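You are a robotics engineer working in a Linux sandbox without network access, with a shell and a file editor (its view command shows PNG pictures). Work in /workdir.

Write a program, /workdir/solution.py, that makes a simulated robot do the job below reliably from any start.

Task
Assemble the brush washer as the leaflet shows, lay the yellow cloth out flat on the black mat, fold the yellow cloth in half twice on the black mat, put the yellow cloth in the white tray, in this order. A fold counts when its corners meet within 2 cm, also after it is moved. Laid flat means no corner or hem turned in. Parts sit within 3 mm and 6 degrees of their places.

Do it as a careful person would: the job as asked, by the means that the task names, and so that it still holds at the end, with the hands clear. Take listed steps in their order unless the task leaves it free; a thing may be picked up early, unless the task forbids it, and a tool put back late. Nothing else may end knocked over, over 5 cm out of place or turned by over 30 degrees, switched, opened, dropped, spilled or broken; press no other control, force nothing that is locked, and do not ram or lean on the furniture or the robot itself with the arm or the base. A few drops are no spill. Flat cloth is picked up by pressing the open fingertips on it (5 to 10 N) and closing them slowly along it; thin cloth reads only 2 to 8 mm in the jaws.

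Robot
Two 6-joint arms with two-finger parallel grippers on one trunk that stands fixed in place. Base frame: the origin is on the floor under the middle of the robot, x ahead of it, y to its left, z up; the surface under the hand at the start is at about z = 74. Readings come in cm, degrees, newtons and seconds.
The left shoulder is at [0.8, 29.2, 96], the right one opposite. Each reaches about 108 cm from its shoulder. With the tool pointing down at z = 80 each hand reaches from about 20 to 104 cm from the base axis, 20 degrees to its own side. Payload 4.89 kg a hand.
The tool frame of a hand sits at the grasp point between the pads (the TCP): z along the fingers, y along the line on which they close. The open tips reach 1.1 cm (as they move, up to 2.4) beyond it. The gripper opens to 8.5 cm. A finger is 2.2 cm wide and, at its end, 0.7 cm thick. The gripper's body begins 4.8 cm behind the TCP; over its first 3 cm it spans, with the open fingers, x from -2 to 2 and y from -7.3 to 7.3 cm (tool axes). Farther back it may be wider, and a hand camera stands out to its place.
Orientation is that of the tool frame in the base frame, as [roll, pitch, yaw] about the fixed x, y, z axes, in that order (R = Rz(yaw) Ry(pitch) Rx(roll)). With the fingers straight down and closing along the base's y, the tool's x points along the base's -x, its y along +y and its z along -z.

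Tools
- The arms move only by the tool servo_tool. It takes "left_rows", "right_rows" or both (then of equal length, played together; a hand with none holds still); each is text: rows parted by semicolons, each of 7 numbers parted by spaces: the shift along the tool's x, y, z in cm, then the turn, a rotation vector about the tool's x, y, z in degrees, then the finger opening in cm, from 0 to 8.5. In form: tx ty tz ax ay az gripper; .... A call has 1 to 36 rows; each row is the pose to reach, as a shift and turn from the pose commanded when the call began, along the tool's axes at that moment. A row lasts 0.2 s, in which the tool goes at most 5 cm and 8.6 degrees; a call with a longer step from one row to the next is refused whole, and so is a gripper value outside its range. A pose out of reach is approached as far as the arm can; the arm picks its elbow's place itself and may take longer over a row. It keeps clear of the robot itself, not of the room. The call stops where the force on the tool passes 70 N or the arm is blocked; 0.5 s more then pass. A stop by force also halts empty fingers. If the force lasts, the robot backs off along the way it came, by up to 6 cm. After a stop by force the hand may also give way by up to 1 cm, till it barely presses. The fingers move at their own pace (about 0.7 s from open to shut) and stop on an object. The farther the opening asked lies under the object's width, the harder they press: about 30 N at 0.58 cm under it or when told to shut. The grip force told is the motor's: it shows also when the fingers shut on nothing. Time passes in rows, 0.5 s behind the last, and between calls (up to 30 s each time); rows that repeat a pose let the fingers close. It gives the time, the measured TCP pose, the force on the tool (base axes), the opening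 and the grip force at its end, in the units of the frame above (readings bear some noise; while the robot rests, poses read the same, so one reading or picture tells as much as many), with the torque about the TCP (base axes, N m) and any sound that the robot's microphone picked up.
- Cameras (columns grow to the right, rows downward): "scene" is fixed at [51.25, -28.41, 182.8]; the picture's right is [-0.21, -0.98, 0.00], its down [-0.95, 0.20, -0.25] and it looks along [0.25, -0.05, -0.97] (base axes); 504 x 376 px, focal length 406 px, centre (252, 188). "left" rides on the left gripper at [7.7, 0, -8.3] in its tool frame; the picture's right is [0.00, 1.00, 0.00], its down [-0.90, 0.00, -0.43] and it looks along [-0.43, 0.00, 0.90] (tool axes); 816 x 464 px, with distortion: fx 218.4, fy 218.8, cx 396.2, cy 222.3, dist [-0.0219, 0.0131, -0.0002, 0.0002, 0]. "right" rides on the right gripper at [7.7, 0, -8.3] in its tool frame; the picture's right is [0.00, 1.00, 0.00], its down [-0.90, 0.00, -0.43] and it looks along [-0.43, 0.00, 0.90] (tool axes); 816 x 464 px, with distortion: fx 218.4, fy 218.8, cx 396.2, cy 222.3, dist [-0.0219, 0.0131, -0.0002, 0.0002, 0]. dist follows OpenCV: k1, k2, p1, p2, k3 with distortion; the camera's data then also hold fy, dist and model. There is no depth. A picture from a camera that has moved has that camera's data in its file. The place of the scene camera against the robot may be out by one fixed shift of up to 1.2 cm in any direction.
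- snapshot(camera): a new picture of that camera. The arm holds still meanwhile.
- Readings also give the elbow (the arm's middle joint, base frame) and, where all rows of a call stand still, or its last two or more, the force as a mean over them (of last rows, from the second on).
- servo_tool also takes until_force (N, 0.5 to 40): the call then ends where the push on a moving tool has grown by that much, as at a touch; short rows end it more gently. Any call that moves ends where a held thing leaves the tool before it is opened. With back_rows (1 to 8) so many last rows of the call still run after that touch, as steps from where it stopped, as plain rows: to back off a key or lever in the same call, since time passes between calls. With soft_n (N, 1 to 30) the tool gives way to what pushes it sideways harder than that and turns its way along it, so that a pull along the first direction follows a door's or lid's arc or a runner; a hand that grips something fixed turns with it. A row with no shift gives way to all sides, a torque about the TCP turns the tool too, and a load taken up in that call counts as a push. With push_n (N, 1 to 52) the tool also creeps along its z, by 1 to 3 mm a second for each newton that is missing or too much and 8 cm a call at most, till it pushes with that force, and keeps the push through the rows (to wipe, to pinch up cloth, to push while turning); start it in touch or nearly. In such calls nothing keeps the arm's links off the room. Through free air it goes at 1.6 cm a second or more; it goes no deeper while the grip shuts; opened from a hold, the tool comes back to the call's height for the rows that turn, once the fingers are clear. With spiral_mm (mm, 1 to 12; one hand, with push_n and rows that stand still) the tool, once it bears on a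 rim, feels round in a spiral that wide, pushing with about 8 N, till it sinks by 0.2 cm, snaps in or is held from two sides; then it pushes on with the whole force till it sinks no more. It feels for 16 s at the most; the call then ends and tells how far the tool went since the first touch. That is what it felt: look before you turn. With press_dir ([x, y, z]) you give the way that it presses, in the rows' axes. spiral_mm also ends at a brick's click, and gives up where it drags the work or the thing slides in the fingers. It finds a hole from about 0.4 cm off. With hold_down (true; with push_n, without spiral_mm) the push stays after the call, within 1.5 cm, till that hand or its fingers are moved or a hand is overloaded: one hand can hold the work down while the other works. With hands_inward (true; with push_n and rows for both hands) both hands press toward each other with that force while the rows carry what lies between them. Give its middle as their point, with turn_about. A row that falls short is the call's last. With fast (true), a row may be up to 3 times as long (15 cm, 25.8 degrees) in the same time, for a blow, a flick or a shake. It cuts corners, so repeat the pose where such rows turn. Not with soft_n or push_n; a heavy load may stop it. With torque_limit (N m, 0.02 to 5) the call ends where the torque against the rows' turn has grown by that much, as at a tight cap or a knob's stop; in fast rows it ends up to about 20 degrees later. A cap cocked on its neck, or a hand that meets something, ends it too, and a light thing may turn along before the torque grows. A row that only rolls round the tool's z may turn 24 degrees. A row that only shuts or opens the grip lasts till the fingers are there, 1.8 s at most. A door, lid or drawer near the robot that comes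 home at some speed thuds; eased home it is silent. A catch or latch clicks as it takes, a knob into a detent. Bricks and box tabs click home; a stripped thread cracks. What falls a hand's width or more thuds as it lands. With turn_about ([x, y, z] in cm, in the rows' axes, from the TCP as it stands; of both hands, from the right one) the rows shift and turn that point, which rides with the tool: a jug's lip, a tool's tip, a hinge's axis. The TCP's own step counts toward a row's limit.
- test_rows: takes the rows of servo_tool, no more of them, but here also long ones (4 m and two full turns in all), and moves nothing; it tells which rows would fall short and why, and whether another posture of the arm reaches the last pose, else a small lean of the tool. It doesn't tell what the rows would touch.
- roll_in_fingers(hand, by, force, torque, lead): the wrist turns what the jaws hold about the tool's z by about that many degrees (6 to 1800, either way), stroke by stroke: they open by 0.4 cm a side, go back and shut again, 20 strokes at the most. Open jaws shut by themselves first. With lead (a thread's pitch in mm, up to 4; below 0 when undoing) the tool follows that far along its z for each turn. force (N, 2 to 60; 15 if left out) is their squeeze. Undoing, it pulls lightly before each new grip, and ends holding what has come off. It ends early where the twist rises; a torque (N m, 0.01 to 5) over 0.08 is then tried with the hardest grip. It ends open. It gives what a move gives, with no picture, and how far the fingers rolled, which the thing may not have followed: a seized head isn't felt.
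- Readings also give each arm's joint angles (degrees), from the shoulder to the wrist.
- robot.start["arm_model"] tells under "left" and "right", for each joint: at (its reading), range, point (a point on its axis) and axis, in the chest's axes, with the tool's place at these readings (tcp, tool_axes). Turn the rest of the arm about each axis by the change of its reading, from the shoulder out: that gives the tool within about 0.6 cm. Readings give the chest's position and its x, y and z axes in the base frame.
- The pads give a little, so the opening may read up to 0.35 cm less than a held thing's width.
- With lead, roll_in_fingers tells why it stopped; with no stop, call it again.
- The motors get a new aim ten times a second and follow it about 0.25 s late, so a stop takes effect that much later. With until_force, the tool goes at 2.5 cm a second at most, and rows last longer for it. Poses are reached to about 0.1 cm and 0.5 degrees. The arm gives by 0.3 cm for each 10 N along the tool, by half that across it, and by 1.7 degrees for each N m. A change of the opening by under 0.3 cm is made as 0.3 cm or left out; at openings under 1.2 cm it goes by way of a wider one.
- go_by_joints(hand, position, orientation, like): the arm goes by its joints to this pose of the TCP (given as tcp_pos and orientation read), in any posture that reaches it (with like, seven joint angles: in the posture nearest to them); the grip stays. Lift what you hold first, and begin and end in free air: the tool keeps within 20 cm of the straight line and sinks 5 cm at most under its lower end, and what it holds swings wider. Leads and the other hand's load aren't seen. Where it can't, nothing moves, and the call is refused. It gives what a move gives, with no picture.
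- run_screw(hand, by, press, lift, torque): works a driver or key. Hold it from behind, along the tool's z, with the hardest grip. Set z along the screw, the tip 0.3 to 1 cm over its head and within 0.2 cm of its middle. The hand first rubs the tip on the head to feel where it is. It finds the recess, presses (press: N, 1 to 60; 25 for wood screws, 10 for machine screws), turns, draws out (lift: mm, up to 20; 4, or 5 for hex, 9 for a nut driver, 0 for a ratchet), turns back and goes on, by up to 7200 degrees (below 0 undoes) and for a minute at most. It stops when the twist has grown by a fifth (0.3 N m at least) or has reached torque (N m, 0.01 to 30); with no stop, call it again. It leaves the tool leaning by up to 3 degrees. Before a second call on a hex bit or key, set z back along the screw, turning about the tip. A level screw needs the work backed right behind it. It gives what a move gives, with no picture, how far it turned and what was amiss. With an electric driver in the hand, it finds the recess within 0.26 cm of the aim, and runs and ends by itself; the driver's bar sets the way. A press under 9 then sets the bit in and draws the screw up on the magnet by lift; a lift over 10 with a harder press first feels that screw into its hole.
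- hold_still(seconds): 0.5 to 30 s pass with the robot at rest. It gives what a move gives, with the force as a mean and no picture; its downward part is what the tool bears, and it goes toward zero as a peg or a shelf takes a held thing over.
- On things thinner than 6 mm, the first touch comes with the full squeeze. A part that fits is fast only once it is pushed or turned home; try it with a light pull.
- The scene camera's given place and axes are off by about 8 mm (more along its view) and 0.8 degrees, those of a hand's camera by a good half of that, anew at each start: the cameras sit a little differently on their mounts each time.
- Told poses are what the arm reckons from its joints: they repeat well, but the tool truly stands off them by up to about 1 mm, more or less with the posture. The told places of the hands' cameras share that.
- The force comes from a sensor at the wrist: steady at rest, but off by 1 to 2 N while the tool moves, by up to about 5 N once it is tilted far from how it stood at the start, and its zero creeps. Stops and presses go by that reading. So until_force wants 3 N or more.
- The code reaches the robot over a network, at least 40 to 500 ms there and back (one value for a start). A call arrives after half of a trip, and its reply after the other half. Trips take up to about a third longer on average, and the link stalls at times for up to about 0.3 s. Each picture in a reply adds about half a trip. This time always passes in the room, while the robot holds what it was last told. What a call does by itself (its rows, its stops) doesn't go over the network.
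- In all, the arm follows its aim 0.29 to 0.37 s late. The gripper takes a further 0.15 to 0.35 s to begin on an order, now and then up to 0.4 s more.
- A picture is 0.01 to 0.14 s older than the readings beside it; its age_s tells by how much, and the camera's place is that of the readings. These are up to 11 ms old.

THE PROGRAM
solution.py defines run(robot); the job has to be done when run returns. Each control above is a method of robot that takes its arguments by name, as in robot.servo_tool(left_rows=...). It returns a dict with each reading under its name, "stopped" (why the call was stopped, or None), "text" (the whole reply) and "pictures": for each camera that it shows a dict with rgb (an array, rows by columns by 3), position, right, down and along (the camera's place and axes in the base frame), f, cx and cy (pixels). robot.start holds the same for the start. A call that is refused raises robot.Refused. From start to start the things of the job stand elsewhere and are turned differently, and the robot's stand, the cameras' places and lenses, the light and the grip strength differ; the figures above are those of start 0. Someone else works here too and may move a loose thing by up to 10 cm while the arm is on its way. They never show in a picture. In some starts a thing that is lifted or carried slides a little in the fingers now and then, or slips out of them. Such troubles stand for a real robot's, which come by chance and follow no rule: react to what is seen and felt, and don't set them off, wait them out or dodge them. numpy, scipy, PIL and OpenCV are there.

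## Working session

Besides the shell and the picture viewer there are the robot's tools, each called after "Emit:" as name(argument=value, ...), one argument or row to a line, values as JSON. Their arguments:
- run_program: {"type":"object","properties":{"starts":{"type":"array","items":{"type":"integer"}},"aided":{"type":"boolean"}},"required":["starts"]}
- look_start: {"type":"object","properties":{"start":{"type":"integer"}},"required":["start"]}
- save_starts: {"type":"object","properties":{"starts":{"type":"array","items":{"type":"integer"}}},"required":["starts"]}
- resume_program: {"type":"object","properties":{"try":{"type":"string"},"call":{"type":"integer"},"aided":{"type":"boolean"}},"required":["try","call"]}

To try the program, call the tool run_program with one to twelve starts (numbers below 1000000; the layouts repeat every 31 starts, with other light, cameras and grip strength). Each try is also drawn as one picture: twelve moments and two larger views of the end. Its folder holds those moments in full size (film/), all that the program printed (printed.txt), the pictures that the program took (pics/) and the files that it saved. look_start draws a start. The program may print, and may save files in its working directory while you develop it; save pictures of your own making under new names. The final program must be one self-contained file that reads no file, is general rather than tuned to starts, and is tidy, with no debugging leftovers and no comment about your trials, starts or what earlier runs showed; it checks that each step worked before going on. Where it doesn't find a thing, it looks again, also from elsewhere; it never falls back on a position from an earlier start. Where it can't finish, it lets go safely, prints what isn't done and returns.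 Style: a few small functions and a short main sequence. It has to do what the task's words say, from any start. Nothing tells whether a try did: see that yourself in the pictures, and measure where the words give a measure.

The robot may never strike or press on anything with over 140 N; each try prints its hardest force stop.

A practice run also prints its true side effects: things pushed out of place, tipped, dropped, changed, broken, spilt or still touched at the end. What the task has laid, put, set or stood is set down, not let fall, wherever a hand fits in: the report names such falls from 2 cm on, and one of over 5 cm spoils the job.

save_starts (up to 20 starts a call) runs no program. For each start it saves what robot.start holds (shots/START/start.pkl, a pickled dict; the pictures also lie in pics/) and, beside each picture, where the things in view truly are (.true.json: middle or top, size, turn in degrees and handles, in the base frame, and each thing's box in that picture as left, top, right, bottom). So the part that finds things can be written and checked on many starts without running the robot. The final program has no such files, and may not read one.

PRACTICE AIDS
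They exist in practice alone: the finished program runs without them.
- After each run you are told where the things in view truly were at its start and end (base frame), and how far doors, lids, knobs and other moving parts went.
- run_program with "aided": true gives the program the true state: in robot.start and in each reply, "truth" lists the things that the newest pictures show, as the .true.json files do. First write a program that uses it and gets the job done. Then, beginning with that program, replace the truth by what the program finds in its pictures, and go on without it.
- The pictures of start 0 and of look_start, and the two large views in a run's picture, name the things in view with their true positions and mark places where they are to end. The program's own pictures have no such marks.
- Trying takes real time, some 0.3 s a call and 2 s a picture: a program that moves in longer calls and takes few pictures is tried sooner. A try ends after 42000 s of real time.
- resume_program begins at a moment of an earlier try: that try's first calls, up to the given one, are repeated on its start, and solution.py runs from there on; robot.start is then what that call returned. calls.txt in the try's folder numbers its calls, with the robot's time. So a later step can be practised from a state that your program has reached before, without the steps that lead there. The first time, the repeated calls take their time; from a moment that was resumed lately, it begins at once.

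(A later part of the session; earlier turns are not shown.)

```bash
cd /workdir; wc -l src/*.py; cat src/00_head.py src/10_view.py src/15_rig.py
```

```text
   46 src/00_head.py
  136 src/10_view.py
  169 src/15_rig.py
  165 src/20_parts_vision.py
  301 src/30_assembly.py
   80 src/40_cloth_vision.py
  204 src/50_pinch.py
  279 src/60_cloth.py
   12 src/90_main.py
 1392 total
"""Assemble the brush washer, lay the cloth flat, fold it twice and put it in the tray.

Lengths are in cm and angles in degrees, in the base frame; a heading is an angle about z.
"""
import contextlib
import itertools
import re

import cv2
import numpy as np
from scipy.optimize import least_squares
from scipy.spatial.transform import Rotation as Rot

LEFT, RIGHT = HANDS = ('left', 'right')
UP = np.array([0.0, 0.0, 1.0])
TABLE_Z = 74.0
MAT_Z = TABLE_Z + 0.2
MAT_SIZE = np.array([40.0, 42.0])


class Failed(Exception):
    """A step did not work out."""


def unit(heading):
    return np.array([np.cos(np.radians(heading)), np.sin(np.radians(heading)), 0.0])


def heading_of(v):
    return np.degrees(np.arctan2(v[1], v[0]))


def wrap(angle, period=360):
    return (angle + period / 2) % period - period / 2


def spin(heading):
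    return Rot.from_euler('z', heading, degrees=True)


def at_height(p, z):
    return np.array([p[0], p[1], z], float)


def apart(a, b):
    return np.hypot(a[0] - b[0], a[1] - b[1])


# ---------------------------------------------------------------- pictures

class View:
    """A hand camera's picture. `mount` holds the camera's shift and turn on its hand, and the arm's shift."""
    CLEAR_ROWS = 258

    def __init__(self, picture, mount):
        self.rgb = np.asarray(picture['rgb'], np.float32)
        self.told = np.array(picture['position'], float)
        self.told_axes = np.array([picture[k] for k in ('right', 'down', 'along')], float).T
        self.focal = np.array([picture['f'], picture['fy']])
        self.centre = np.array([picture['cx'], picture['cy']])
        self.dist = np.array(picture['dist'], float)
        self.mount = mount

    @property
    def eye(self):
        return self.told + self.told_axes @ self.mount[:3] + self.mount[6:]

    @property
    def axes(self):
        return self.told_axes @ Rot.from_rotvec(self.mount[3:6], degrees=True).as_matrix()

    def pixels(self, points):
        q = (np.asarray(points, float) - self.eye) @ self.axes
        x, y = np.moveaxis(np.clip(q[..., :2] / np.maximum(q[..., 2:], 1e-3), -3, 3), -1, 0)
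        k1, k2, p1, p2, k3 = self.dist
        r2 = x * x + y * y
        k = 1 + r2 * (k1 + r2 * (k2 + r2 * k3))
        bent = [x * k + 2 * p1 * x * y + p2 * (r2 + 2 * x * x), y * k + p1 * (r2 + 2 * y * y) + 2 * p2 * x * y]
        return np.stack(bent, -1) * self.focal + self.centre

    def clear(self, uv, margin=2):
        """Which pixels lie in the picture and clear of the open gripper."""
        u, v = uv[..., 0], uv[..., 1]
        return (u > margin) & (u < self.rgb.shape[1] - 1 - margin) & (v > margin) & (v < self.CLEAR_ROWS - margin)

    def colours(self, uv):
        return cv2.remap(self.rgb, uv.astype(np.float32), None, cv2.INTER_LINEAR)

    def normals(self, points, along):
        """Pixels of points on edges, and the edges' unit normals in the picture."""
        uv = self.pixels(points)
        t = self.pixels(points + 0.05 * along) - uv
        return uv, t[:, ::-1] * [1, -1] / (np.linalg.norm(t, axis=1, keepdims=True) + 1e-9)

    def profiles(self, uv, normals, reach):
        offsets = np.arange(-reach, reach + 0.1, 0.5)
        return offsets, self.colours(uv[:, None] + offsets[:, None] * normals[:, None])


class Plan:
    """A square-celled map of a level plane; rows run along x and columns along y."""

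    def __init__(self, low, high, z, cell):
        self.low, self.cell = np.array(low[:2], float), cell
        x, y = np.meshgrid(np.arange(low[0], high[0], cell), np.arange(low[1], high[1], cell), indexing='ij')
        self.points = np.stack([x, y, np.full_like(x, z)], -1)

    def draw(self, view):
        uv = view.pixels(self.points)
        return view.colours(uv), view.clear(uv)


def peaks(strength, offsets):
    """Offset of each row's highest value, to a fraction of a step."""
    k = np.clip(strength.argmax(1), 1, strength.shape[1] - 2)
    a, b, c = (strength[np.arange(len(k)), k + i] for i in (-1, 0, 1))
    return offsets[k] + np.clip((a - c) / (2 * (a - 2 * b + c) - 1e-9), -1, 1) * (offsets[1] - offsets[0])


def mat_rim(mat, eye=None):
    """Points round the mat (x, y, heading), with the rim's direction and the outward direction at each."""
    points, along, outward = [], [], []
    for k in range(4):
        out, side = unit(mat[2] + 90 * k), unit(mat[2] + 90 * k + 90)
        middle = at_height(mat, MAT_Z) + out * MAT_SIZE[k % 2] / 2
        if eye is not None and (eye - middle) @ out > 0:
            middle[2] = TABLE_Z
        s = np.linspace(-0.48, 0.48, 40) * MAT_SIZE[1 - k % 2]
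        points.append(middle + s[:, None] * side)
        along += [side] * len(s)
        outward += [out] * len(s)
    return np.vstack(points), np.array(along), np.array(outward)


def find_mat(view):
    """The mat's rough place: the rectangle that is darkest inside its rim and brightest outside."""
    plan = Plan((40, -85), (125, 20), MAT_Z, 0.5)
    rgb, seen = plan.draw(view)
    light = np.log(rgb.min(2) + 10)
    light = np.where(seen, light - np.median(light[seen]), 0).astype(np.float32)
    best = (0.3, None)
    for turn in range(-44, 46, 2):
        points, _, outward = mat_rim((0, 0, turn))
        kernel = np.zeros((129, 129), np.float32)
        for side in (-1, 1):
            np.add.at(kernel, tuple(np.rint((points + 0.8 * side * outward)[:, :2] / plan.cell + 64).astype(int).T), side)
        score = cv2.filter2D(light, -1, kernel / len(points), borderType=cv2.BORDER_CONSTANT)
        if score.max() > best[0]:
            best = (score.max(), np.append(plan.points.reshape(-1, 3)[score.argmax(), :2], turn))
    return best[1]


def rim_pixels(view, mat, reach):
    """Where the mat's rim shows: which rim points, their pixels and the rim's normals there."""
    points, along, outward = mat_rim(mat, view.eye)
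    uv, normals = view.normals(points, along)
    normals *= np.sign(((view.pixels(points + 0.05 * outward) - uv) * normals).sum(1))[:, None]
    offsets, rgb = view.profiles(uv, normals, reach + 2)
    light = rgb.mean(2)
    shift = peaks(light[:, 4:] - light[:, :-4], offsets[2:-2])
    uv = uv + shift[:, None] * normals
    inside, outside = (view.colours((uv + side * 3 * normals)[None])[0] for side in (-1, 1))
    good = view.clear(uv, 5) & (abs(shift) < reach - 0.5) & (outside.min(1) > 1.4 * inside.max(1) + 10)
    return good, uv[good], normals[good]


def calibrate(views, mounts, mat):
    """Fit both cameras' mounts and the mat's place to the mat's rim in all views; returns the mat."""
    def misfit(x, found):
        mounts[LEFT][:], mounts[RIGHT][:] = x[3:12], x[12:]
        errors = [((view.pixels(mat_rim(x[:3], view.eye)[0][good]) - uv) * normals).sum(1)
                  for view, (good, uv, normals) in zip(views, found)]
        return np.concatenate(errors + [x[3:] * np.tile([1, 1, 1, 1.5, 1.5, 1.5, 3, 3, 4], 2)])

    x = np.concatenate([mat, mounts[LEFT], mounts[RIGHT]])
    for reach in (12, 5, 3):
        found = [rim_pixels(view, x[:3], reach) for view in views]
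        x = least_squares(misfit, x, args=(found,), loss='cauchy', f_scale=reach / 6).x
        errors = misfit(x, found)
    if len(errors) < 40 * len(views) or np.median(abs(errors)) > 0.6:
        raise Failed('the cameras could not be set against the mat')
    return x[:3]


# ---------------------------------------------------------------- moving the hands

SHOULDER = {LEFT: np.array([6.0, 42.0, 96.0]), RIGHT: np.array([6.0, -42.0, 96.0])}
FINGER = 2.37
FULL_STRETCH, FULL_ROLL = 80.0, 170.0
FREE_Z = TABLE_Z + 12


def tilt(lean):
    return Rot.from_rotvec([lean[1], -lean[0], 0], degrees=True)


class Pose:
    """A hand's pose: where its shut fingertips are, the heading of its camera's side, and its opening.

    `lean` is a level vector, in degrees, toward which the fingers are tipped from straight down.
    """

    def __init__(self, tip, heading, lean=(0, 0, 0), opening=0.0):
        self.tip, self.heading, self.lean, self.opening = np.array(tip, float), heading, np.array(lean, float), opening
        self.rotation = tilt(self.lean) * Rot.from_euler('xz', [180, heading], degrees=True)
        x, _, z = self.rotation.as_matrix().T
        self.tcp = self.tip - FINGER * z + 1.1 * abs(x[2]) * UP

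    @staticmethod
    def of(tcp, rotation, opening):
        x, _, z = rotation.as_matrix().T
        lean = np.degrees(np.arccos(np.clip(-z[2], -1, 1))) * unit(heading_of(z))
        return Pose(tcp + FINGER * z - 1.1 * abs(x[2]) * UP, heading_of(tilt(lean).inv().apply(x)), lean, opening)

    def but(self, **changes):
        return Pose(**{**{k: getattr(self, k) for k in ('tip', 'heading', 'lean', 'opening')}, **changes})

    def moved(self, shift):
        return self.but(tip=self.tip + shift)

    def backed(self, distance):
        return self.moved(self.rotation.apply([0, 0, -distance]))

    def toward(self, goal, share):
        mixed = (getattr(self, k) * (1 - share) + getattr(goal, k) * share for k in ('tip', 'heading', 'lean'))
        return Pose(*mixed, goal.opening)


def arm_at(hand, pose):
    """How far the arm is stretched, how far its wrist is rolled, and the camera's heading with no roll."""
    x, _, z = pose.rotation.as_matrix().T
    wrist = pose.tcp - 24.2 * z - SHOULDER[hand]
    swing = heading_of(wrist) + np.degrees(np.arcsin(13.4 / np.hypot(*wrist[:2]))) * (1 if hand == LEFT else -1)
    link = np.cross(z, unit(swing + 90))
    link /= np.linalg.norm(link)
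    forearm = wrist - 10 * link
    return np.hypot(forearm @ unit(swing), forearm[2]), heading_of([-x @ link, np.cross(link, x) @ z]), swing + 180


def reaches(hand, pose):
    stretch, roll, _ = arm_at(hand, pose)
    return stretch < FULL_STRETCH and abs(roll) < FULL_ROLL


def suited(hand, pose, toward=None, spare=0):
    """The pose leaned outward as far as the reach asks, with its heading counted as the wrist rolls."""
    toward = heading_of(pose.tip - SHOULDER[hand]) if toward is None else toward
    for extra in range(50):
        leaned = pose.but(lean=pose.lean + extra * unit(toward))
        stretch, roll, home = arm_at(hand, leaned)
        if stretch + spare < FULL_STRETCH + 0.6:
            return leaned.but(heading=home + roll + wrap(pose.heading - home - roll))
    raise Failed(f'the {hand} hand cannot reach {pose.tip.round()}')


def other(hand):
    return LEFT if hand == RIGHT else RIGHT


class Rig:
    """The robot, with its latest readings and what is known about its cameras."""

    def __init__(self, robot):
        self.robot, self.readings = robot, robot.start
        self.mounts = {hand: np.zeros(9) for hand in HANDS}
        self.opening = {hand: float(np.clip(self.width(hand), 0, 8.5)) for hand in HANDS}

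    def width(self, hand):
        return self.readings[hand + '_grip_width']

    def wrench(self, hand):
        return np.array([self.readings[hand + '_ft_force'], self.readings[hand + '_moment']])

    def pose(self, hand):
        rotation = Rot.from_euler('xyz', self.readings[hand + '_orientation'], degrees=True)
        return Pose.of(self.readings[hand + '_tcp_pos'] + self.mounts[hand][6:], rotation, self.opening[hand])

    def look(self, hand):
        return View(self.robot.snapshot(camera=hand)['pictures'][hand], self.mounts[hand])

    def play(self, rows, **options):
        """One call through a list of poses for each hand; returns why it was stopped, if it was."""
        for hand, poses in rows.items():
            now = self.pose(hand)
            back = now.rotation.inv()
            numbers = [(*back.apply(p.tcp - now.tcp), *(back * p.rotation).as_rotvec(degrees=True), p.opening)
                       for p in poses]
            options[hand + '_rows'] = ';'.join(' '.join(f'{n:.3f}' for n in row) for row in numbers)
        try:
            self.readings = self.robot.servo_tool(**options)
        except self.robot.Refused as refusal:
            raise Failed(f'a move was refused: {refusal}')
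        self.opening.update({hand: poses[-1].opening for hand, poses in rows.items()})
        return self.readings['stopped']

    def go(self, *ways, step=4.5, settle=0, **options):
        """Go through the ways, each a pose for every hand that moves; returns whether an awaited touch came."""
        last = {hand: suited(hand, self.pose(hand)) for hand in ways[0]}
        rows = []
        for way in ways:
            goal = {hand: suited(hand, way[hand]) for hand in last}
            turn = max(abs(goal[h].heading - last[h].heading) + np.linalg.norm(goal[h].lean - last[h].lean) for h in last)
            shift = max(np.linalg.norm(goal[h].tip - last[h].tip) for h in last)
            count = int(max(turn / 8, shift / step)) + 1
            rows += [{h: last[h].toward(goal[h], (k + 1) / count) for h in last} for k in range(count)]
            last = goal
        rows += [last] * settle
        for first in range(0, len(rows), 36):
            part, widths = rows[first:first + 36], {hand: self.width(hand) for hand in last}
            stopped = self.play({hand: [row[hand] for row in part] for hand in last}, **options) or ''
            if 'as much as was asked' in stopped:
                return True
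            if 'left the tool' in stopped and all(self.width(h) > min(widths[h] - 0.15, 7) for h in last):
                rest = rows[first + int(re.search(r'row (\d+)', stopped)[1]):]
                return bool(rest) and self.go(*rest, step=step, **options)
            if stopped or max(np.linalg.norm(self.pose(h).tip - part[-1][h].tip) for h in last) > 1.5:
                raise Failed(stopped or 'a hand fell short of its pose')
        return False

    def travel(self, goals):
        """Rise, cross over above everything on the table, and come to rest at the goals."""
        now = {hand: self.pose(hand) for hand in goals}
        high = [{h: pose.but(tip=at_height(pose.tip, max(pose.tip[2], FREE_Z))) for h, pose in way.items()}
                for way in (now, goals)]
        self.go(*high, goals, settle=2)

    def look_from(self, hand, tip, heading, lean=(0, 0, 0)):
        self.travel({hand: Pose(tip, heading, lean, 8.5), other(hand): PARKED[other(hand)]})
        return self.look(hand)

    def set_opening(self, hand, opening):
        self.play({hand: [self.pose(hand).but(opening=opening)] * 2})


PARKED = {LEFT: Pose((52, 38, 98), 160, opening=8.5), RIGHT: Pose((60, -55, 98), 190, opening=8.5)}


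def survey(rig):
    """Find the mat and set both cameras against it; returns the mat and the views of the parts beside it."""
    for place in ((79, -33, 100), (72, -20, 108), (72, -48, 108)):
        views = [rig.look_from(RIGHT, place, 180)]
        mat = find_mat(views[0])
        if mat is not None:
            break
    else:
        raise Failed('the black mat was not found')
    stops = [(RIGHT, -6, -6, 18, 100), (RIGHT, -4, 8, 23, 310), (RIGHT, -8, 26, 13, 190), (RIGHT, -8, 30, 15, 270),
             (RIGHT, 7, 30, 17, 250), (LEFT, 6, 34, 16, 90), (LEFT, -9, 34, 15, 90), (LEFT, -10, 28, 21, 20),
             (LEFT, -10, 20, 13, 110), (LEFT, -8, 26, 24, 190)]
    views += [rig.look_from(hand, (mat[0] + x, mat[1] + y, TABLE_Z + z), heading) for hand, x, y, z, heading in stops]
    return calibrate(views, rig.mounts, mat), views[4:8]
```

```bash
cd /workdir; cat src/20_parts_vision.py
```

```text
# ---------------------------------------------------------------- finding the washer's parts

def lightness(rgb):
    return np.log(rgb.mean(-1) + 10)


def tealness(rgb):
    return np.clip((rgb[..., 1] - rgb[..., 0]) / (rgb[..., 1] + 20), 0, 0.3)


def orangeness(rgb):
    return np.clip((rgb[..., 0] - 1.5 * rgb[..., 1] - 15) / (rgb[..., 0] + 20), 0, 0.12)


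class Part:
    """A rigid part made of boxes (x0, x1, y0, y1, z0, z1) about the middle of its foot.

    `pattern` holds the patches (x0, x1, y0, y1, value) that `shade` shows on the plane at height `face`.
    """

    def __init__(self, name, boxes, shade, face, pattern, symmetry):
        self.name, self.shade, self.face, self.pattern, self.symmetry = name, shade, face, pattern, symmetry
        self.boxes = np.array(boxes, float).reshape(-1, 3, 2)
        self.size = np.ptp(self.boxes, axis=(0, 2))
        points, along = [], []
        for box, k, sides in itertools.product(self.boxes, range(3), itertools.product((0, 1), repeat=2)):
            a, b = np.eye(3)[[(k + 1) % 3, (k + 2) % 3]]
            start = a * box[(k + 1) % 3, sides[0]] + b * box[(k + 2) % 3, sides[1]]
            p = start + np.arange(box[k, 0] + 0.2, box[k, 1] - 0.1, 0.3)[:, None] * np.eye(3)[k]
            filled = sum(self.distance(p + 0.01 * (i * a + j * b)) <= 0 for i in (-1, 1) for j in (-1, 1))
            points += list(p[filled % 2 == 1])
            along += [np.eye(3)[k]] * int((filled % 2).sum())
        self.edges, self.along = np.array(points), np.array(along)

    def distance(self, points):
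        out = np.maximum(self.boxes[..., 0] - points[:, None], points[:, None] - self.boxes[..., 1])
        return np.linalg.norm(np.maximum(out, 0), axis=2).min(1)

    def hides(self, points, eye):
        """Which points the part hides from the eye; both in the part's own frame."""
        t = (self.boxes[None] - points[:, None, :, None]) / (eye - points + 1e-9)[:, None, :, None]
        enter, leave = np.maximum(t.min(3).max(2), 0.004), t.max(3).min(2)
        return (leave > enter + 0.001).any(1)

    def turned(self, rotvec):
        """The part of one colour laid on another side: as a part of its own, and its pose in that part's frame."""
        turn = Rot.from_rotvec(rotvec, degrees=True)
        boxes = np.sort(turn.as_matrix().round() @ self.boxes, 2)
        low, high = boxes.min((0, 2)), boxes.max((0, 2))
        foot, (x, y, z) = -at_height((low + high) / 2, low[2]), (high - low) / (2, 2, 1)
        pattern = [(-x - 1, x + 1, -y - 1, y + 1, 0), (-x, x, -y, y, 1)]
        return Part(self.name, boxes + foot[:, None], self.shade, z, pattern, 180), foot, turn


BASE = Part('base', [(-5.5, 5.5, -3.4, 3.4, 0, 1), (-5.5, 5.5, -3.4, -2.73, 1, 2.2), (-5.5, 5.5, 2.73, 3.4, 1, 2.2),
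                     (-5.5, -4.73, -2.73, 2.73, 1, 2.2), (0.73, 2.6, -2.73, 2.73, 1, 2.2),
                     (4.06, 5.5, -2.73, 2.73, 1, 2.2)], lightness, 2.2,
            [(-5.8, 5.8, -3.7, 3.7, 0.5), (-5.5, 5.5, -3.4, 3.4, 0), (-4.7, 0.7, -2.7, 2.7, -0.7),
             (-4, 0, -2, 2, -0.3), (2.6, 4.1, -2.7, 2.7, -0.8)], 360)
TANK = Part('tank', [(-2.7, 2.7, -2.7, 2.7, 0, 0.3), (-2.7, 2.7, -2.7, -2.4, 0.3, 4.4), (-2.7, 2.7, 2.4, 2.7, 0.3, 4.4),
                     (-2.7, -2.4, -2.4, 2.4, 0.3, 4.4), (2.4, 2.7, -2.4, 2.4, 0.3, 4.4)], tealness, 4.4,
            [(-3.5, 3.5, -3.5, 3.5, 0), (-2.7, 2.7, -2.7, 2.7, 1)], 90)
PLATE = Part('plate', [(-2.3, 2.3, -2.3, 2.3, 0, 0.45), (-0.3, 0.3, -0.8, 0.8, 0.45, 5.8), (-1.95, -0.8, -2, 2, 0.45, 0.5),
                       (0.8, 1.95, -2, 2, 0.45, 0.5)], lightness, 0.5,
             [(-3, 3, -3, 3, -0.2), (-2.3, 2.3, -2.3, 2.3, 0), (-2, 2, -2.1, 2.1, -1), (-0.8, 0.8, -2.1, 2.1, 0),
              (-0.8, 0.8, -0.9, 0.9, -0.7)], 180)
REST = Part('rest', [(-0.7, 0.7, -2.7, 2.7, 0, 3.3)] + [(-0.7, 0.7, y - 0.35, y + 0.35, 3.3, 4.1)
                                                        for y in (-2.35, -0.78, 0.78, 2.35)], orangeness, 3.6,
            [(-1.8, 1.8, -3.6, 3.6, 0), (-0.7, 0.7, -2.7, 2.7, 1)], 180)
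PARTS = (BASE, TANK, PLATE, REST)
POSTURES = {part: [part.turned(np.multiply(axis, 90)) for axis in axes]
            for part, axes in ((TANK, ((0, 0, 0), (1, 0, 0))), (REST, ((0, 0, 0), (1, 0, 0), (0, 1, 0))))}
TRAY = Part('tray', [(-11, 11, y - 0.2, y + 0.2, 0, 2) for y in (-10.8, 10.8)]
            + [(x - 0.2, x + 0.2, -10.6, 10.6, 0, 2) for x in (-10.8, 10.8)], lightness, 2.0,
            [(-11, 11, -11, 11, 1), (-10.55, 10.55, -10.55, 10.55, -0.6), (-9.9, 9.9, -9.9, 9.9, np.nan)], 90)


def match_pattern(part, views, low, high, foot=TABLE_Z):
    """The best places of the part's pattern between two corners, each as (match, position, heading)."""
    plan = Plan(np.array(low[:2]) - 5, np.array(high[:2]) + 5, foot + part.face, 0.15)
    maps = [(part.shade(rgb), seen) for rgb, seen in map(plan.draw, views)]
    count = sum(seen.astype(np.float32) for _, seen in maps)
    if part.shade is lightness:
        blur = lambda m: cv2.GaussianBlur(m.astype(np.float32), (0, 0), 25)
        maps = [(m - blur(m * seen) / (blur(seen) + 1e-3), seen) for m, seen in maps]
    image = (sum(m * seen for m, seen in maps) / np.maximum(count, 1)).astype(np.float32)
    allowed = (count > 0) & (plan.points[..., :2] >= low[:2]).all(2) & (plan.points[..., :2] <= high[:2]).all(2)
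    n = int(np.hypot(*part.pattern[0][1:4:2]) / plan.cell)
    x, y = np.mgrid[-n:n + 1, -n:n + 1] * plan.cell
    turns, matches = range(0, part.symmetry, 5), []
    for turn in turns:
        (c, s, _), pattern = unit(turn), np.full(x.shape, np.nan, np.float32)
        u, v = c * x + s * y, c * y - s * x
        for x0, x1, y0, y1, value in part.pattern:
            pattern[(u > x0) & (u < x1) & (v > y0) & (v < y1)] = value
        window = np.isfinite(pattern) / np.isfinite(pattern).sum()
        pattern = np.nan_to_num((pattern - np.nanmean(pattern)) / np.nanstd(pattern))
        spread = cv2.filter2D(image ** 2, -1, window) - cv2.filter2D(image, -1, window) ** 2
        matches.append(cv2.filter2D(image, -1, pattern * window) / np.sqrt(np.maximum(spread, 0) + 0.02 ** 2))
    best, which = np.max(matches, 0) * allowed, np.argmax(matches, 0)
    tops = np.argwhere((best == cv2.dilate(best, np.ones((11, 11)))) & (best > 0.3))
    return sorted(((best[i, j], at_height(plan.points[i, j], foot), turns[which[i, j]]) for i, j in tops),
                  key=lambda top: -top[0])[:12]


def edge_steps(part, view, position, rotation, others):
    """The part's edge points that show, their pixels and normals, and how the colour steps across each."""
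    points = rotation.apply(part.edges) + position
    shown = view.clear(view.pixels(points), 4)
    for thing, p, r in [(part, position, rotation), *others]:
        shown &= ~thing.hides(r.inv().apply(points - p), r.inv().apply(view.eye - p))
    if shown.sum() < 8:
        return None
    uv, normals = view.normals(points[shown], rotation.apply(part.along[shown]))
    rgb = cv2.GaussianBlur(np.log(view.profiles(uv, normals, 20)[1] + 15), (1, 3), 0)
    step = np.linalg.norm(rgb[:, 3:] - rgb[:, :-3], axis=2)
    return points[shown], uv, normals, np.sqrt(step / (step + 0.5)).astype(np.float32)


def fit_edges(part, views, position, rotation, span, others=()):
    """Shift and turn the part till its edges lie on edges in the views: (support, contrast, position, rotation)."""
    grid = np.array(list(itertools.product(np.linspace(-1, 1, 13), repeat=3)))
    for width in (span, span / 4):
        total, support = np.zeros(len(grid)), []
        for view in views:
            if steps := edge_steps(part, view, position, rotation, others):
                points, uv, normals, strength = steps
                moves = [unit(0), unit(90), np.cross(UP, points - position) / 3]
                slope = np.array([((view.pixels(points + width * m) - uv) * normals).sum(1) for m in moves])
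                columns = (2 * grid @ slope + (strength.shape[1] - 1) / 2).astype(np.float32)
                rows = np.broadcast_to(np.arange(len(uv), dtype=np.float32), columns.shape).copy()
                total += cv2.remap(strength, columns, rows, cv2.INTER_CUBIC, borderMode=cv2.BORDER_REPLICATE).sum(1)
                middle = strength.shape[1] // 2
                support += list(strength[:, middle - 1:middle + 1].mean(1) > np.median(strength, axis=1) * 1.3)
        if not support:
            return 0, 0, position, rotation
        change = grid[total.argmax()] * width
        position, rotation = position + at_height(change, 0), spin(np.degrees(change[2] / 3)) * rotation
    return np.mean(support), total.max() / len(support), position, rotation


def find_part(part, views, low, high, others=()):
    """The standing part's likeliest pose between two corners: (confidence, position, rotation)."""
    found = [(0, None, None)]
    for match, position, turn in match_pattern(part, views, low, high):
        if all(thing.distance(r.inv().apply([position - p]))[0] > part.size[:2].min() / 2 for thing, p, r in others):
            support, _, position, rotation = fit_edges(part, views, position, spin(turn), 0.6, others)
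            found.append((support * 0.7 + match * 0.3, position, rotation))
            if found[-1][0] > 0.8:
                break
    return max(found, key=lambda f: f[0])


def find_posture(part, views, low, high, others):
    """As find_part, but the part may have toppled: of all its postures, the one whose edges stand out most."""
    found = [(0, 0, None, None)]
    for shape, foot, turn in POSTURES[part]:
        for (match, position, heading), flip in itertools.product(match_pattern(shape, views, low, high)[:2], (0, 180)):
            rotation = spin(heading + flip)
            for span in (0.8, 0.3):
                support, contrast, position, rotation = fit_edges(shape, views, position, rotation, span, others)
            found.append((contrast, support * 0.7 + match * 0.3, position + rotation.apply(foot), rotation * turn))
    return max(found, key=lambda f: f[0])[1:]
```

```bash
cd /workdir; cat src/30_assembly.py src/90_main.py
```

```text
# ---------------------------------------------------------------- assembling the washer

SEATS = {TANK: ((-2.0, 0, 1.0), 1.2), PLATE: ((-2.0, 0, 1.3), 4.1), REST: ((3.33, 0, 1.0), 1.2)}
GRIPS = {BASE: [((0, 0, 1.0), 90, 6.8), ((3.1, 0, 2.3), 0, 4.8)],
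         TANK: [((0, 0, 2.9), 90, 5.4), ((0, 0, 2.9), 0, 5.4)],
         PLATE: [((0, 0, 4.8), 90, 1.6), ((0, 0, 4.8), 0, 0.6)],
         REST: [((0, 0, 3.1), 0, 1.4), ((0, 0, 2.8), 90, 5.4)]}
SURE = 0.56
HOVER = 2.0


def hand_balls(pose):
    """Centres and radii of balls that fill the fingers (the first twelve), the gripper, the camera and the wrist."""
    half, sides = pose.opening / 2, (-1, 1)
    end = FINGER - 0.018 * pose.opening ** 2
    balls = [(0.75 * x, y * (half + 0.35), end - z, 0.35) for x in sides for y in sides for z in (0.35, 1.7, 3.2)]
    balls += [(0, y * (half + 1.2), end - 5, 1.3) for y in sides] + [(0, y * (half / 2 + 3.2), -6.8, 2) for y in sides]
    balls = np.array(balls + [(0, 0, -6.8, 2), (0, 0, -12, 4.2), (7.7, 0, -9.3, 2.8), (0, 0, -24.2, 12)])
    return pose.tcp + pose.rotation.apply(balls[:, :3]), balls[:, 3]


def gap(points, radii, things):
    return min([(part.distance(r.inv().apply(points - p)) - radii).min() for part, p, r in things], default=9)


def outline(part, position, rotation):
    return position + rotation.apply(part.edges)


def carrying(thing, pose, goal):
    """The pose in which a hand that has the thing at `pose` has it at the goal."""
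    turn = goal[2] * thing[2].inv()
    return Pose.of(goal[1] + turn.apply(pose.tcp - thing[1]), turn * pose.rotation, pose.opening)


def carried(thing, pose, then):
    """Where a thing held at `pose` is once the hand is at `then`."""
    turn = then.rotation * pose.rotation.inv()
    return thing[0], then.tcp + turn.apply(thing[1] - pose.tcp), turn * thing[2]


class Washer:
    """The washer's parts, each as (part, position, rotation), and the steps that put them together."""

    def __init__(self, rig, mat, views):
        self.rig, self.mat, self.things, self.seated, self.base_ready = rig, mat, {}, [], False
        self.last_seen, self.misses = dict.fromkeys(PARTS, mat[:2] + (0, 26)), dict.fromkeys(PARTS, 0)
        self.low, self.high = mat[:2] + (-26, 10), mat[:2] + (21.5, 54)
        for part in (TANK, REST, BASE, PLATE):
            self.sight(part, views, self.low, self.high)

    def besides(self, part):
        return [thing for thing in self.things.values() if thing[0] is not part]

    def sight(self, part, views, low, high, find=find_part):
        confidence, position, rotation = find(part, views, low, high, self.besides(part))
        if confidence > SURE:
            self.things[part] = (part, position, rotation)
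        return confidence > SURE

    def forget(self, part):
        self.last_seen[part] = outline(*self.things.pop(part)).mean(0)[:2]

    def refit(self, thing, views, span=0.3):
        """How well the views bear out the thing's pose, and the thing in the pose that they show."""
        support, _, position, rotation = fit_edges(thing[0], views, *thing[1:], span, self.besides(thing[0]))
        return support, (thing[0], position, rotation)

    def views_of(self, place):
        hand = LEFT if place[1] > self.mat[1] + 33 else RIGHT
        place = np.minimum(at_height(place, FREE_Z), (self.mat[0] + 10, 99, 199))
        return [self.rig.look_from(hand, place, heading) for heading in ((70, 200) if hand == LEFT else (150, 280))]

    def search(self, part, near):
        """Look for a loose part, first near a place and then all over the table; how it lies takes a closer look."""
        find = find_posture if part in POSTURES else find_part
        for place in [near[:2]] + [self.mat[:2] + offset for offset in ((-10, 32), (8, 32), (-10, 18), (8, 18), (0, 44))]:
            low, high = np.maximum(place - 15, self.low), np.minimum(place + 15, self.high)
            if self.sight(part, self.views_of(place), low, high, find) and part in POSTURES:
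                self.forget(part)
                place = self.last_seen[part]
                self.sight(part, self.views_of(place), place - 4, place + 4, find)
            if part in self.things:
                return
        raise Failed(f'the {part.name} was not found')

    def seats(self, part):
        _, position, rotation = self.things[BASE]
        return [(part, position + rotation.apply(SEATS[part][0]), rotation * spin(turn))
                for turn in range(0, 360, part.symmetry)]

    def free_spots(self, part, wanted, count):
        """The best places on the table with the wanted room, in easy reach; the base keeps away from the mat."""
        def cost(spot):
            room = min([gap(outline(*spot), 0, self.besides(part))]
                       + [gap(outline(*thing), 0, [spot]) for thing in self.besides(part)])
            x, y = spot[1][:2] - self.mat[:2]
            return abs(x + 9) / 12 + (part is BASE) * max(36 - y, 0) / 2 - min(room, wanted) + 9 * (room < 1.5)

        spots = sorted(((part, at_height(self.mat[:2] + (x, y), TABLE_Z), spin(turn)) for x in range(-14, 8, 3)
                        for y in range(25, 42, 4) for turn in range(0, 360, 45)), key=cost)
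        limit = cost(spots[0]) + wanted / 5
        return [spot for spot in spots[:count] if cost(spot) < limit]

    def trouble(self, hand, pose, part, place):
        """How awkward a pose is for a hand that has the part at a place; furniture stands behind and to the left."""
        if not (reaches(hand, pose) and reaches(hand, pose.moved(8 * UP))):
            return np.inf
        points, radii = hand_balls(pose)
        beside = (points[16:, :2] + radii[16:, None] > self.mat[:2] + (2, 48)).all(1)
        room = min(gap(points, radii, self.besides(part)), (points[16:, 2] - radii[16:] - 4.5 * beside).min() - TABLE_Z - 2)
        behind = (points[:-1, 0] + radii[:-1]).max() - max(self.high[0] - 3, place[0] + 3)
        return np.linalg.norm(pose.lean) / 10 + 10 * max(0.7 - room, 0) ** 2 + 30 * (room < 0) + max(behind, 0)

    def grasps(self, part):
        """The ways to grip the part as it lies, each as (rank, pose, width); misses change the favourite."""
        _, position, rotation = self.things[part]
        for rank, (point, turn, width) in enumerate(GRIPS[part]):
            closing, middle = rotation.apply(unit(turn)), position + rotation.apply(point)
            tip = at_height(middle, max(middle[2] - 1.2, TABLE_Z - 0.1))
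            for side, lean in itertools.product((-90, 90), range(-60, 61, 4)) if abs(closing[2]) < 0.5 else ():
                ahead = unit(heading_of(closing) + side)
                pose = Pose(tip + ahead * np.radians(lean), heading_of(ahead), lean * ahead, min(width + 2, 8.5))
                yield (rank + self.misses[part] // 2) % 2, pose, width

    def plan(self, part, goals):
        """The handiest way to take the part to one of the goals: (hand, grasp, width, goal)."""
        thing, best = self.things[part], (25, None)
        for (rank, grasp, width), hand in itertools.product(self.grasps(part), HANDS):
            cost = 2 * rank + self.trouble(hand, grasp, part, thing[1]) + arm_at(hand, grasp)[0] / 100
            for goal in goals if cost < best[0] else ():
                release = carrying(thing, grasp, goal).but(opening=width + 0.8)
                if np.linalg.norm(release.lean) > 61:
                    break
                total = cost + self.trouble(hand, release, part, goal[1]) + (goal[2] * thing[2].inv()).magnitude() / 5
                if total < best[0]:
                    best = (total, (hand, grasp, width, goal))
        if best[1] is None:
            raise Failed(f'no hand can get at the {part.name}')
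        return best[1]

    def pick(self, part, hand, grasp, width):
        """Look once more from just above, then grip the part; returns it as it is held."""
        rig, before = self.rig, self.things[part]
        above = grasp.but(tip=at_height(grasp.tip, TABLE_Z + 7.5))
        viewing = above.but(lean=above.lean / max(np.linalg.norm(above.lean) / 20, 1))
        rig.travel({hand: viewing, other(hand): PARKED[other(hand)]})
        support, (_, position, _) = self.refit(before, [rig.look(hand)])
        if support < SURE:
            raise Failed(f'the {part.name} has moved')
        shift = (position - before[1]) / 2
        rig.go({hand: above.moved(shift)})
        if rig.go({hand: grasp.moved(shift)}, until_force=8):
            raise Failed(f'the fingers met something at the {part.name}')
        rig.play({hand: [rig.pose(hand).but(opening=max(width + extra, 0)) for extra in (0.7, 0.3, -0.1, -0.7, -0.7)]})
        if not -0.35 < rig.width(hand) - width < 0.2:
            raise Failed(f'the {part.name} was not gripped')
        return part, before[1] + shift, before[2]

    def carry(self, hand, thing, goal, height):
        """Carry the thing, as low as the other parts allow, to that height over its goal; returns it there."""
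        start = suited(hand, self.rig.pose(hand))
        end = suited(hand, carrying(thing, start, goal).moved(height * UP))
        obstacles = self.besides(thing[0])
        for z in np.arange(end.tip[2], end.tip[2] + 9):
            way = [pose.but(tip=at_height(pose.tip, z)) for pose in (start, end)]
            poses = [way[0].toward(way[1], share) for share in np.linspace(0.1, 0.9, 17)]
            swept = np.vstack([outline(*carried(thing, start, pose)) for pose in poses])
            room = min(gap(swept, 0, obstacles), swept[:, 2].min() - TABLE_Z + 0.3)
            if room > HOVER - 0.3 and min(gap(*hand_balls(pose), obstacles) for pose in poses) > 0.75:
                break
        self.rig.go(*({hand: pose} for pose in way + [end]), step=2)
        return carried(thing, start, self.rig.pose(hand))

    def touch_down(self, hand, pose, drop):
        """Go to the pose and down from there till something bears; returns the height of that touch."""
        self.rig.go({hand: pose}, step=1.5)
        self.rig.go({hand: pose.moved(-drop * UP)}, step=0.3, until_force=4)
        return self.bearing_height(hand)

    def bearing_height(self, hand):
        return self.rig.pose(hand).tip[2] + 0.006 * self.rig.readings[hand + '_ft_force'][2]

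    def insert(self, hand, thing, goal):
        """Feel the rim first, since the part may have slid in the fingers; then sink it by the hole's depth."""
        rig, depth = self.rig, SEATS[thing[0]][1]
        above = carrying(thing, rig.pose(hand), goal).moved((depth + HOVER) * UP)
        rim = self.touch_down(hand, above.moved(self.things[BASE][2].apply([0.6, 0.5, 0])), HOVER + 0.9)
        if rim < above.tip[2] - HOVER - 0.5:
            raise Failed('the base is not where it was')
        rig.go({hand: rig.pose(hand).moved(0.7 * UP)})
        level = self.touch_down(hand, above.but(tip=at_height(above.tip, rim + 0.6)), depth + 1.2)
        press = dict(press_dir=above.rotation.inv().apply(-UP).round(3).tolist(), push_n=15)
        if rim - level < depth - 0.3:
            rig.play({hand: [rig.pose(hand)] * 3}, spiral_mm=4, **press)
        rig.play({hand: [rig.pose(hand)] * 4}, **press)
        if abs(rim - self.bearing_height(hand) - depth) > 0.4:
            raise Failed(f'the {thing[0].name} did not go home')

    def set_down(self, hand, thing, goal):
        thing = self.carry(hand, thing, goal, HOVER)
        self.touch_down(hand, self.rig.pose(hand), HOVER + 1.5)

    def let_go(self, hand, opening):
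        self.rig.set_opening(hand, min(opening, 8.5))
        pose = self.rig.pose(hand)
        self.rig.go({hand: pose.but(tip=at_height(pose.tip, FREE_Z))}, step=2)

    def move(self, part, plan, seat=False):
        """Take the part to the plan's goal; a part that will not go into its seat is put back on the table."""
        rig, (hand, grasp, width, goal) = self.rig, plan
        held = None
        try:
            held, grasp = self.pick(part, hand, grasp, width), rig.pose(hand)
            if seat:
                self.insert(hand, self.carry(hand, held, goal, SEATS[part][1] + HOVER), goal)
                self.seated.append(part)
            else:
                self.set_down(hand, held, goal)
            self.things[part] = goal
        except Failed:
            del self.things[part]
            self.misses[part] += 1
            if held and rig.width(hand) > width - 0.35:
                rig.go({hand: rig.pose(hand).moved(HOVER * UP)})
                self.set_down(hand, carried(held, grasp, rig.pose(hand)), held)
            self.last_seen[part] = rig.pose(hand).tip
            raise
        finally:
            self.let_go(hand, width + 0.8 if held else grasp.opening)

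    def stand_up(self, part):
        """Turn a toppled part upright; one that lies awkwardly is first laid elsewhere, in easier reach."""
        (_, position, rotation), spots = self.things[part], self.free_spots(part, 7, 48)
        try:
            plan = self.plan(part, spots)
        except Failed:
            lying = spin(-heading_of(rotation.apply(UP))) * rotation
            plan = self.plan(part, [(part, at_height(p - r.apply([2, 0, 0]), position[2]), r * lying)
                                    for _, p, r in spots if r.apply(unit(0)) @ unit(215) > 0 and apart(p, position) > 4])
        self.move(part, plan)
        self.forget(part)

    def inspect(self):
        """Look at the base, wherever it is now, and note which parts are in their seats."""
        place = self.things[BASE][1]
        views = self.views_of(place)
        for part in self.seated:
            self.things[part] = self.seats(part)[0]
        support, self.things[BASE] = self.refit(self.things[BASE], views, 0.6)
        if support < SURE:
            self.relocate(place, views)
        self.things[BASE] = self.refit(self.things[BASE], views, 0.2)[1]
        for part in list(self.seated):
            support, self.things[part] = self.refit(self.seats(part)[0], views, 0.15)
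            if support < SURE - 0.1:
                self.seated.remove(part)
                self.forget(part)

    def relocate(self, place, views):
        """Find a base that has been moved, by itself or else by the tank that sits in it."""
        for part in [BASE] + self.seated:
            del self.things[part]
        for _, position, turn in match_pattern(TANK, views, place - 13, place + 13, TABLE_Z + 1)[:TANK in self.seated]:
            position, rotation = fit_edges(TANK, views, position, spin(turn), 0.6)[2:]
            self.things[TANK] = (TANK, position, rotation)
            bases = [(BASE, position - r.apply(SEATS[TANK][0]), r) for r in (rotation * spin(90 * k) for k in range(4))]
            self.things[BASE] = max((self.refit(base, views) for base in bases), key=lambda fit: fit[0])[1]
        if BASE not in self.things and not self.sight(BASE, views, place - 13, place + 13):
            self.search(BASE, place)

    def next_step(self):
        """Do the next step of the leaflet; returns whether none is left."""
        for part in (TANK, REST, BASE, PLATE):
            if part not in self.things:
                self.search(part, self.last_seen[part])
            if self.things[part][2].apply(UP)[2] < 0.5:
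                self.stand_up(part)
                return False
        x, y = self.things[BASE][1][:2] - self.mat[:2]
        if not self.base_ready and not (y > 36 and x < 6):
            self.move(BASE, self.plan(BASE, self.free_spots(BASE, 3.5, 12)))
        self.base_ready = True
        self.inspect()
        for part in SEATS:
            if part not in self.seated:
                if part in self.things:
                    self.move(part, self.plan(part, self.seats(part)), seat=True)
                return False
        return True

    def assemble(self):
        for _ in range(20):
            try:
                if self.next_step():
                    return
            except Failed as problem:
                print('Trying again:', problem)
        raise Failed('the brush washer is not fully assembled')


def run(robot):
    rig = Rig(robot)
    try:
        mat, views = survey(rig)
        Washer(rig, mat, views).assemble()
        Cloth(rig, mat).fold_and_stow()
    except Failed as problem:
        print('The job is not done:', problem)
    with contextlib.suppress(Failed):
        rig.travel(PARKED)
```

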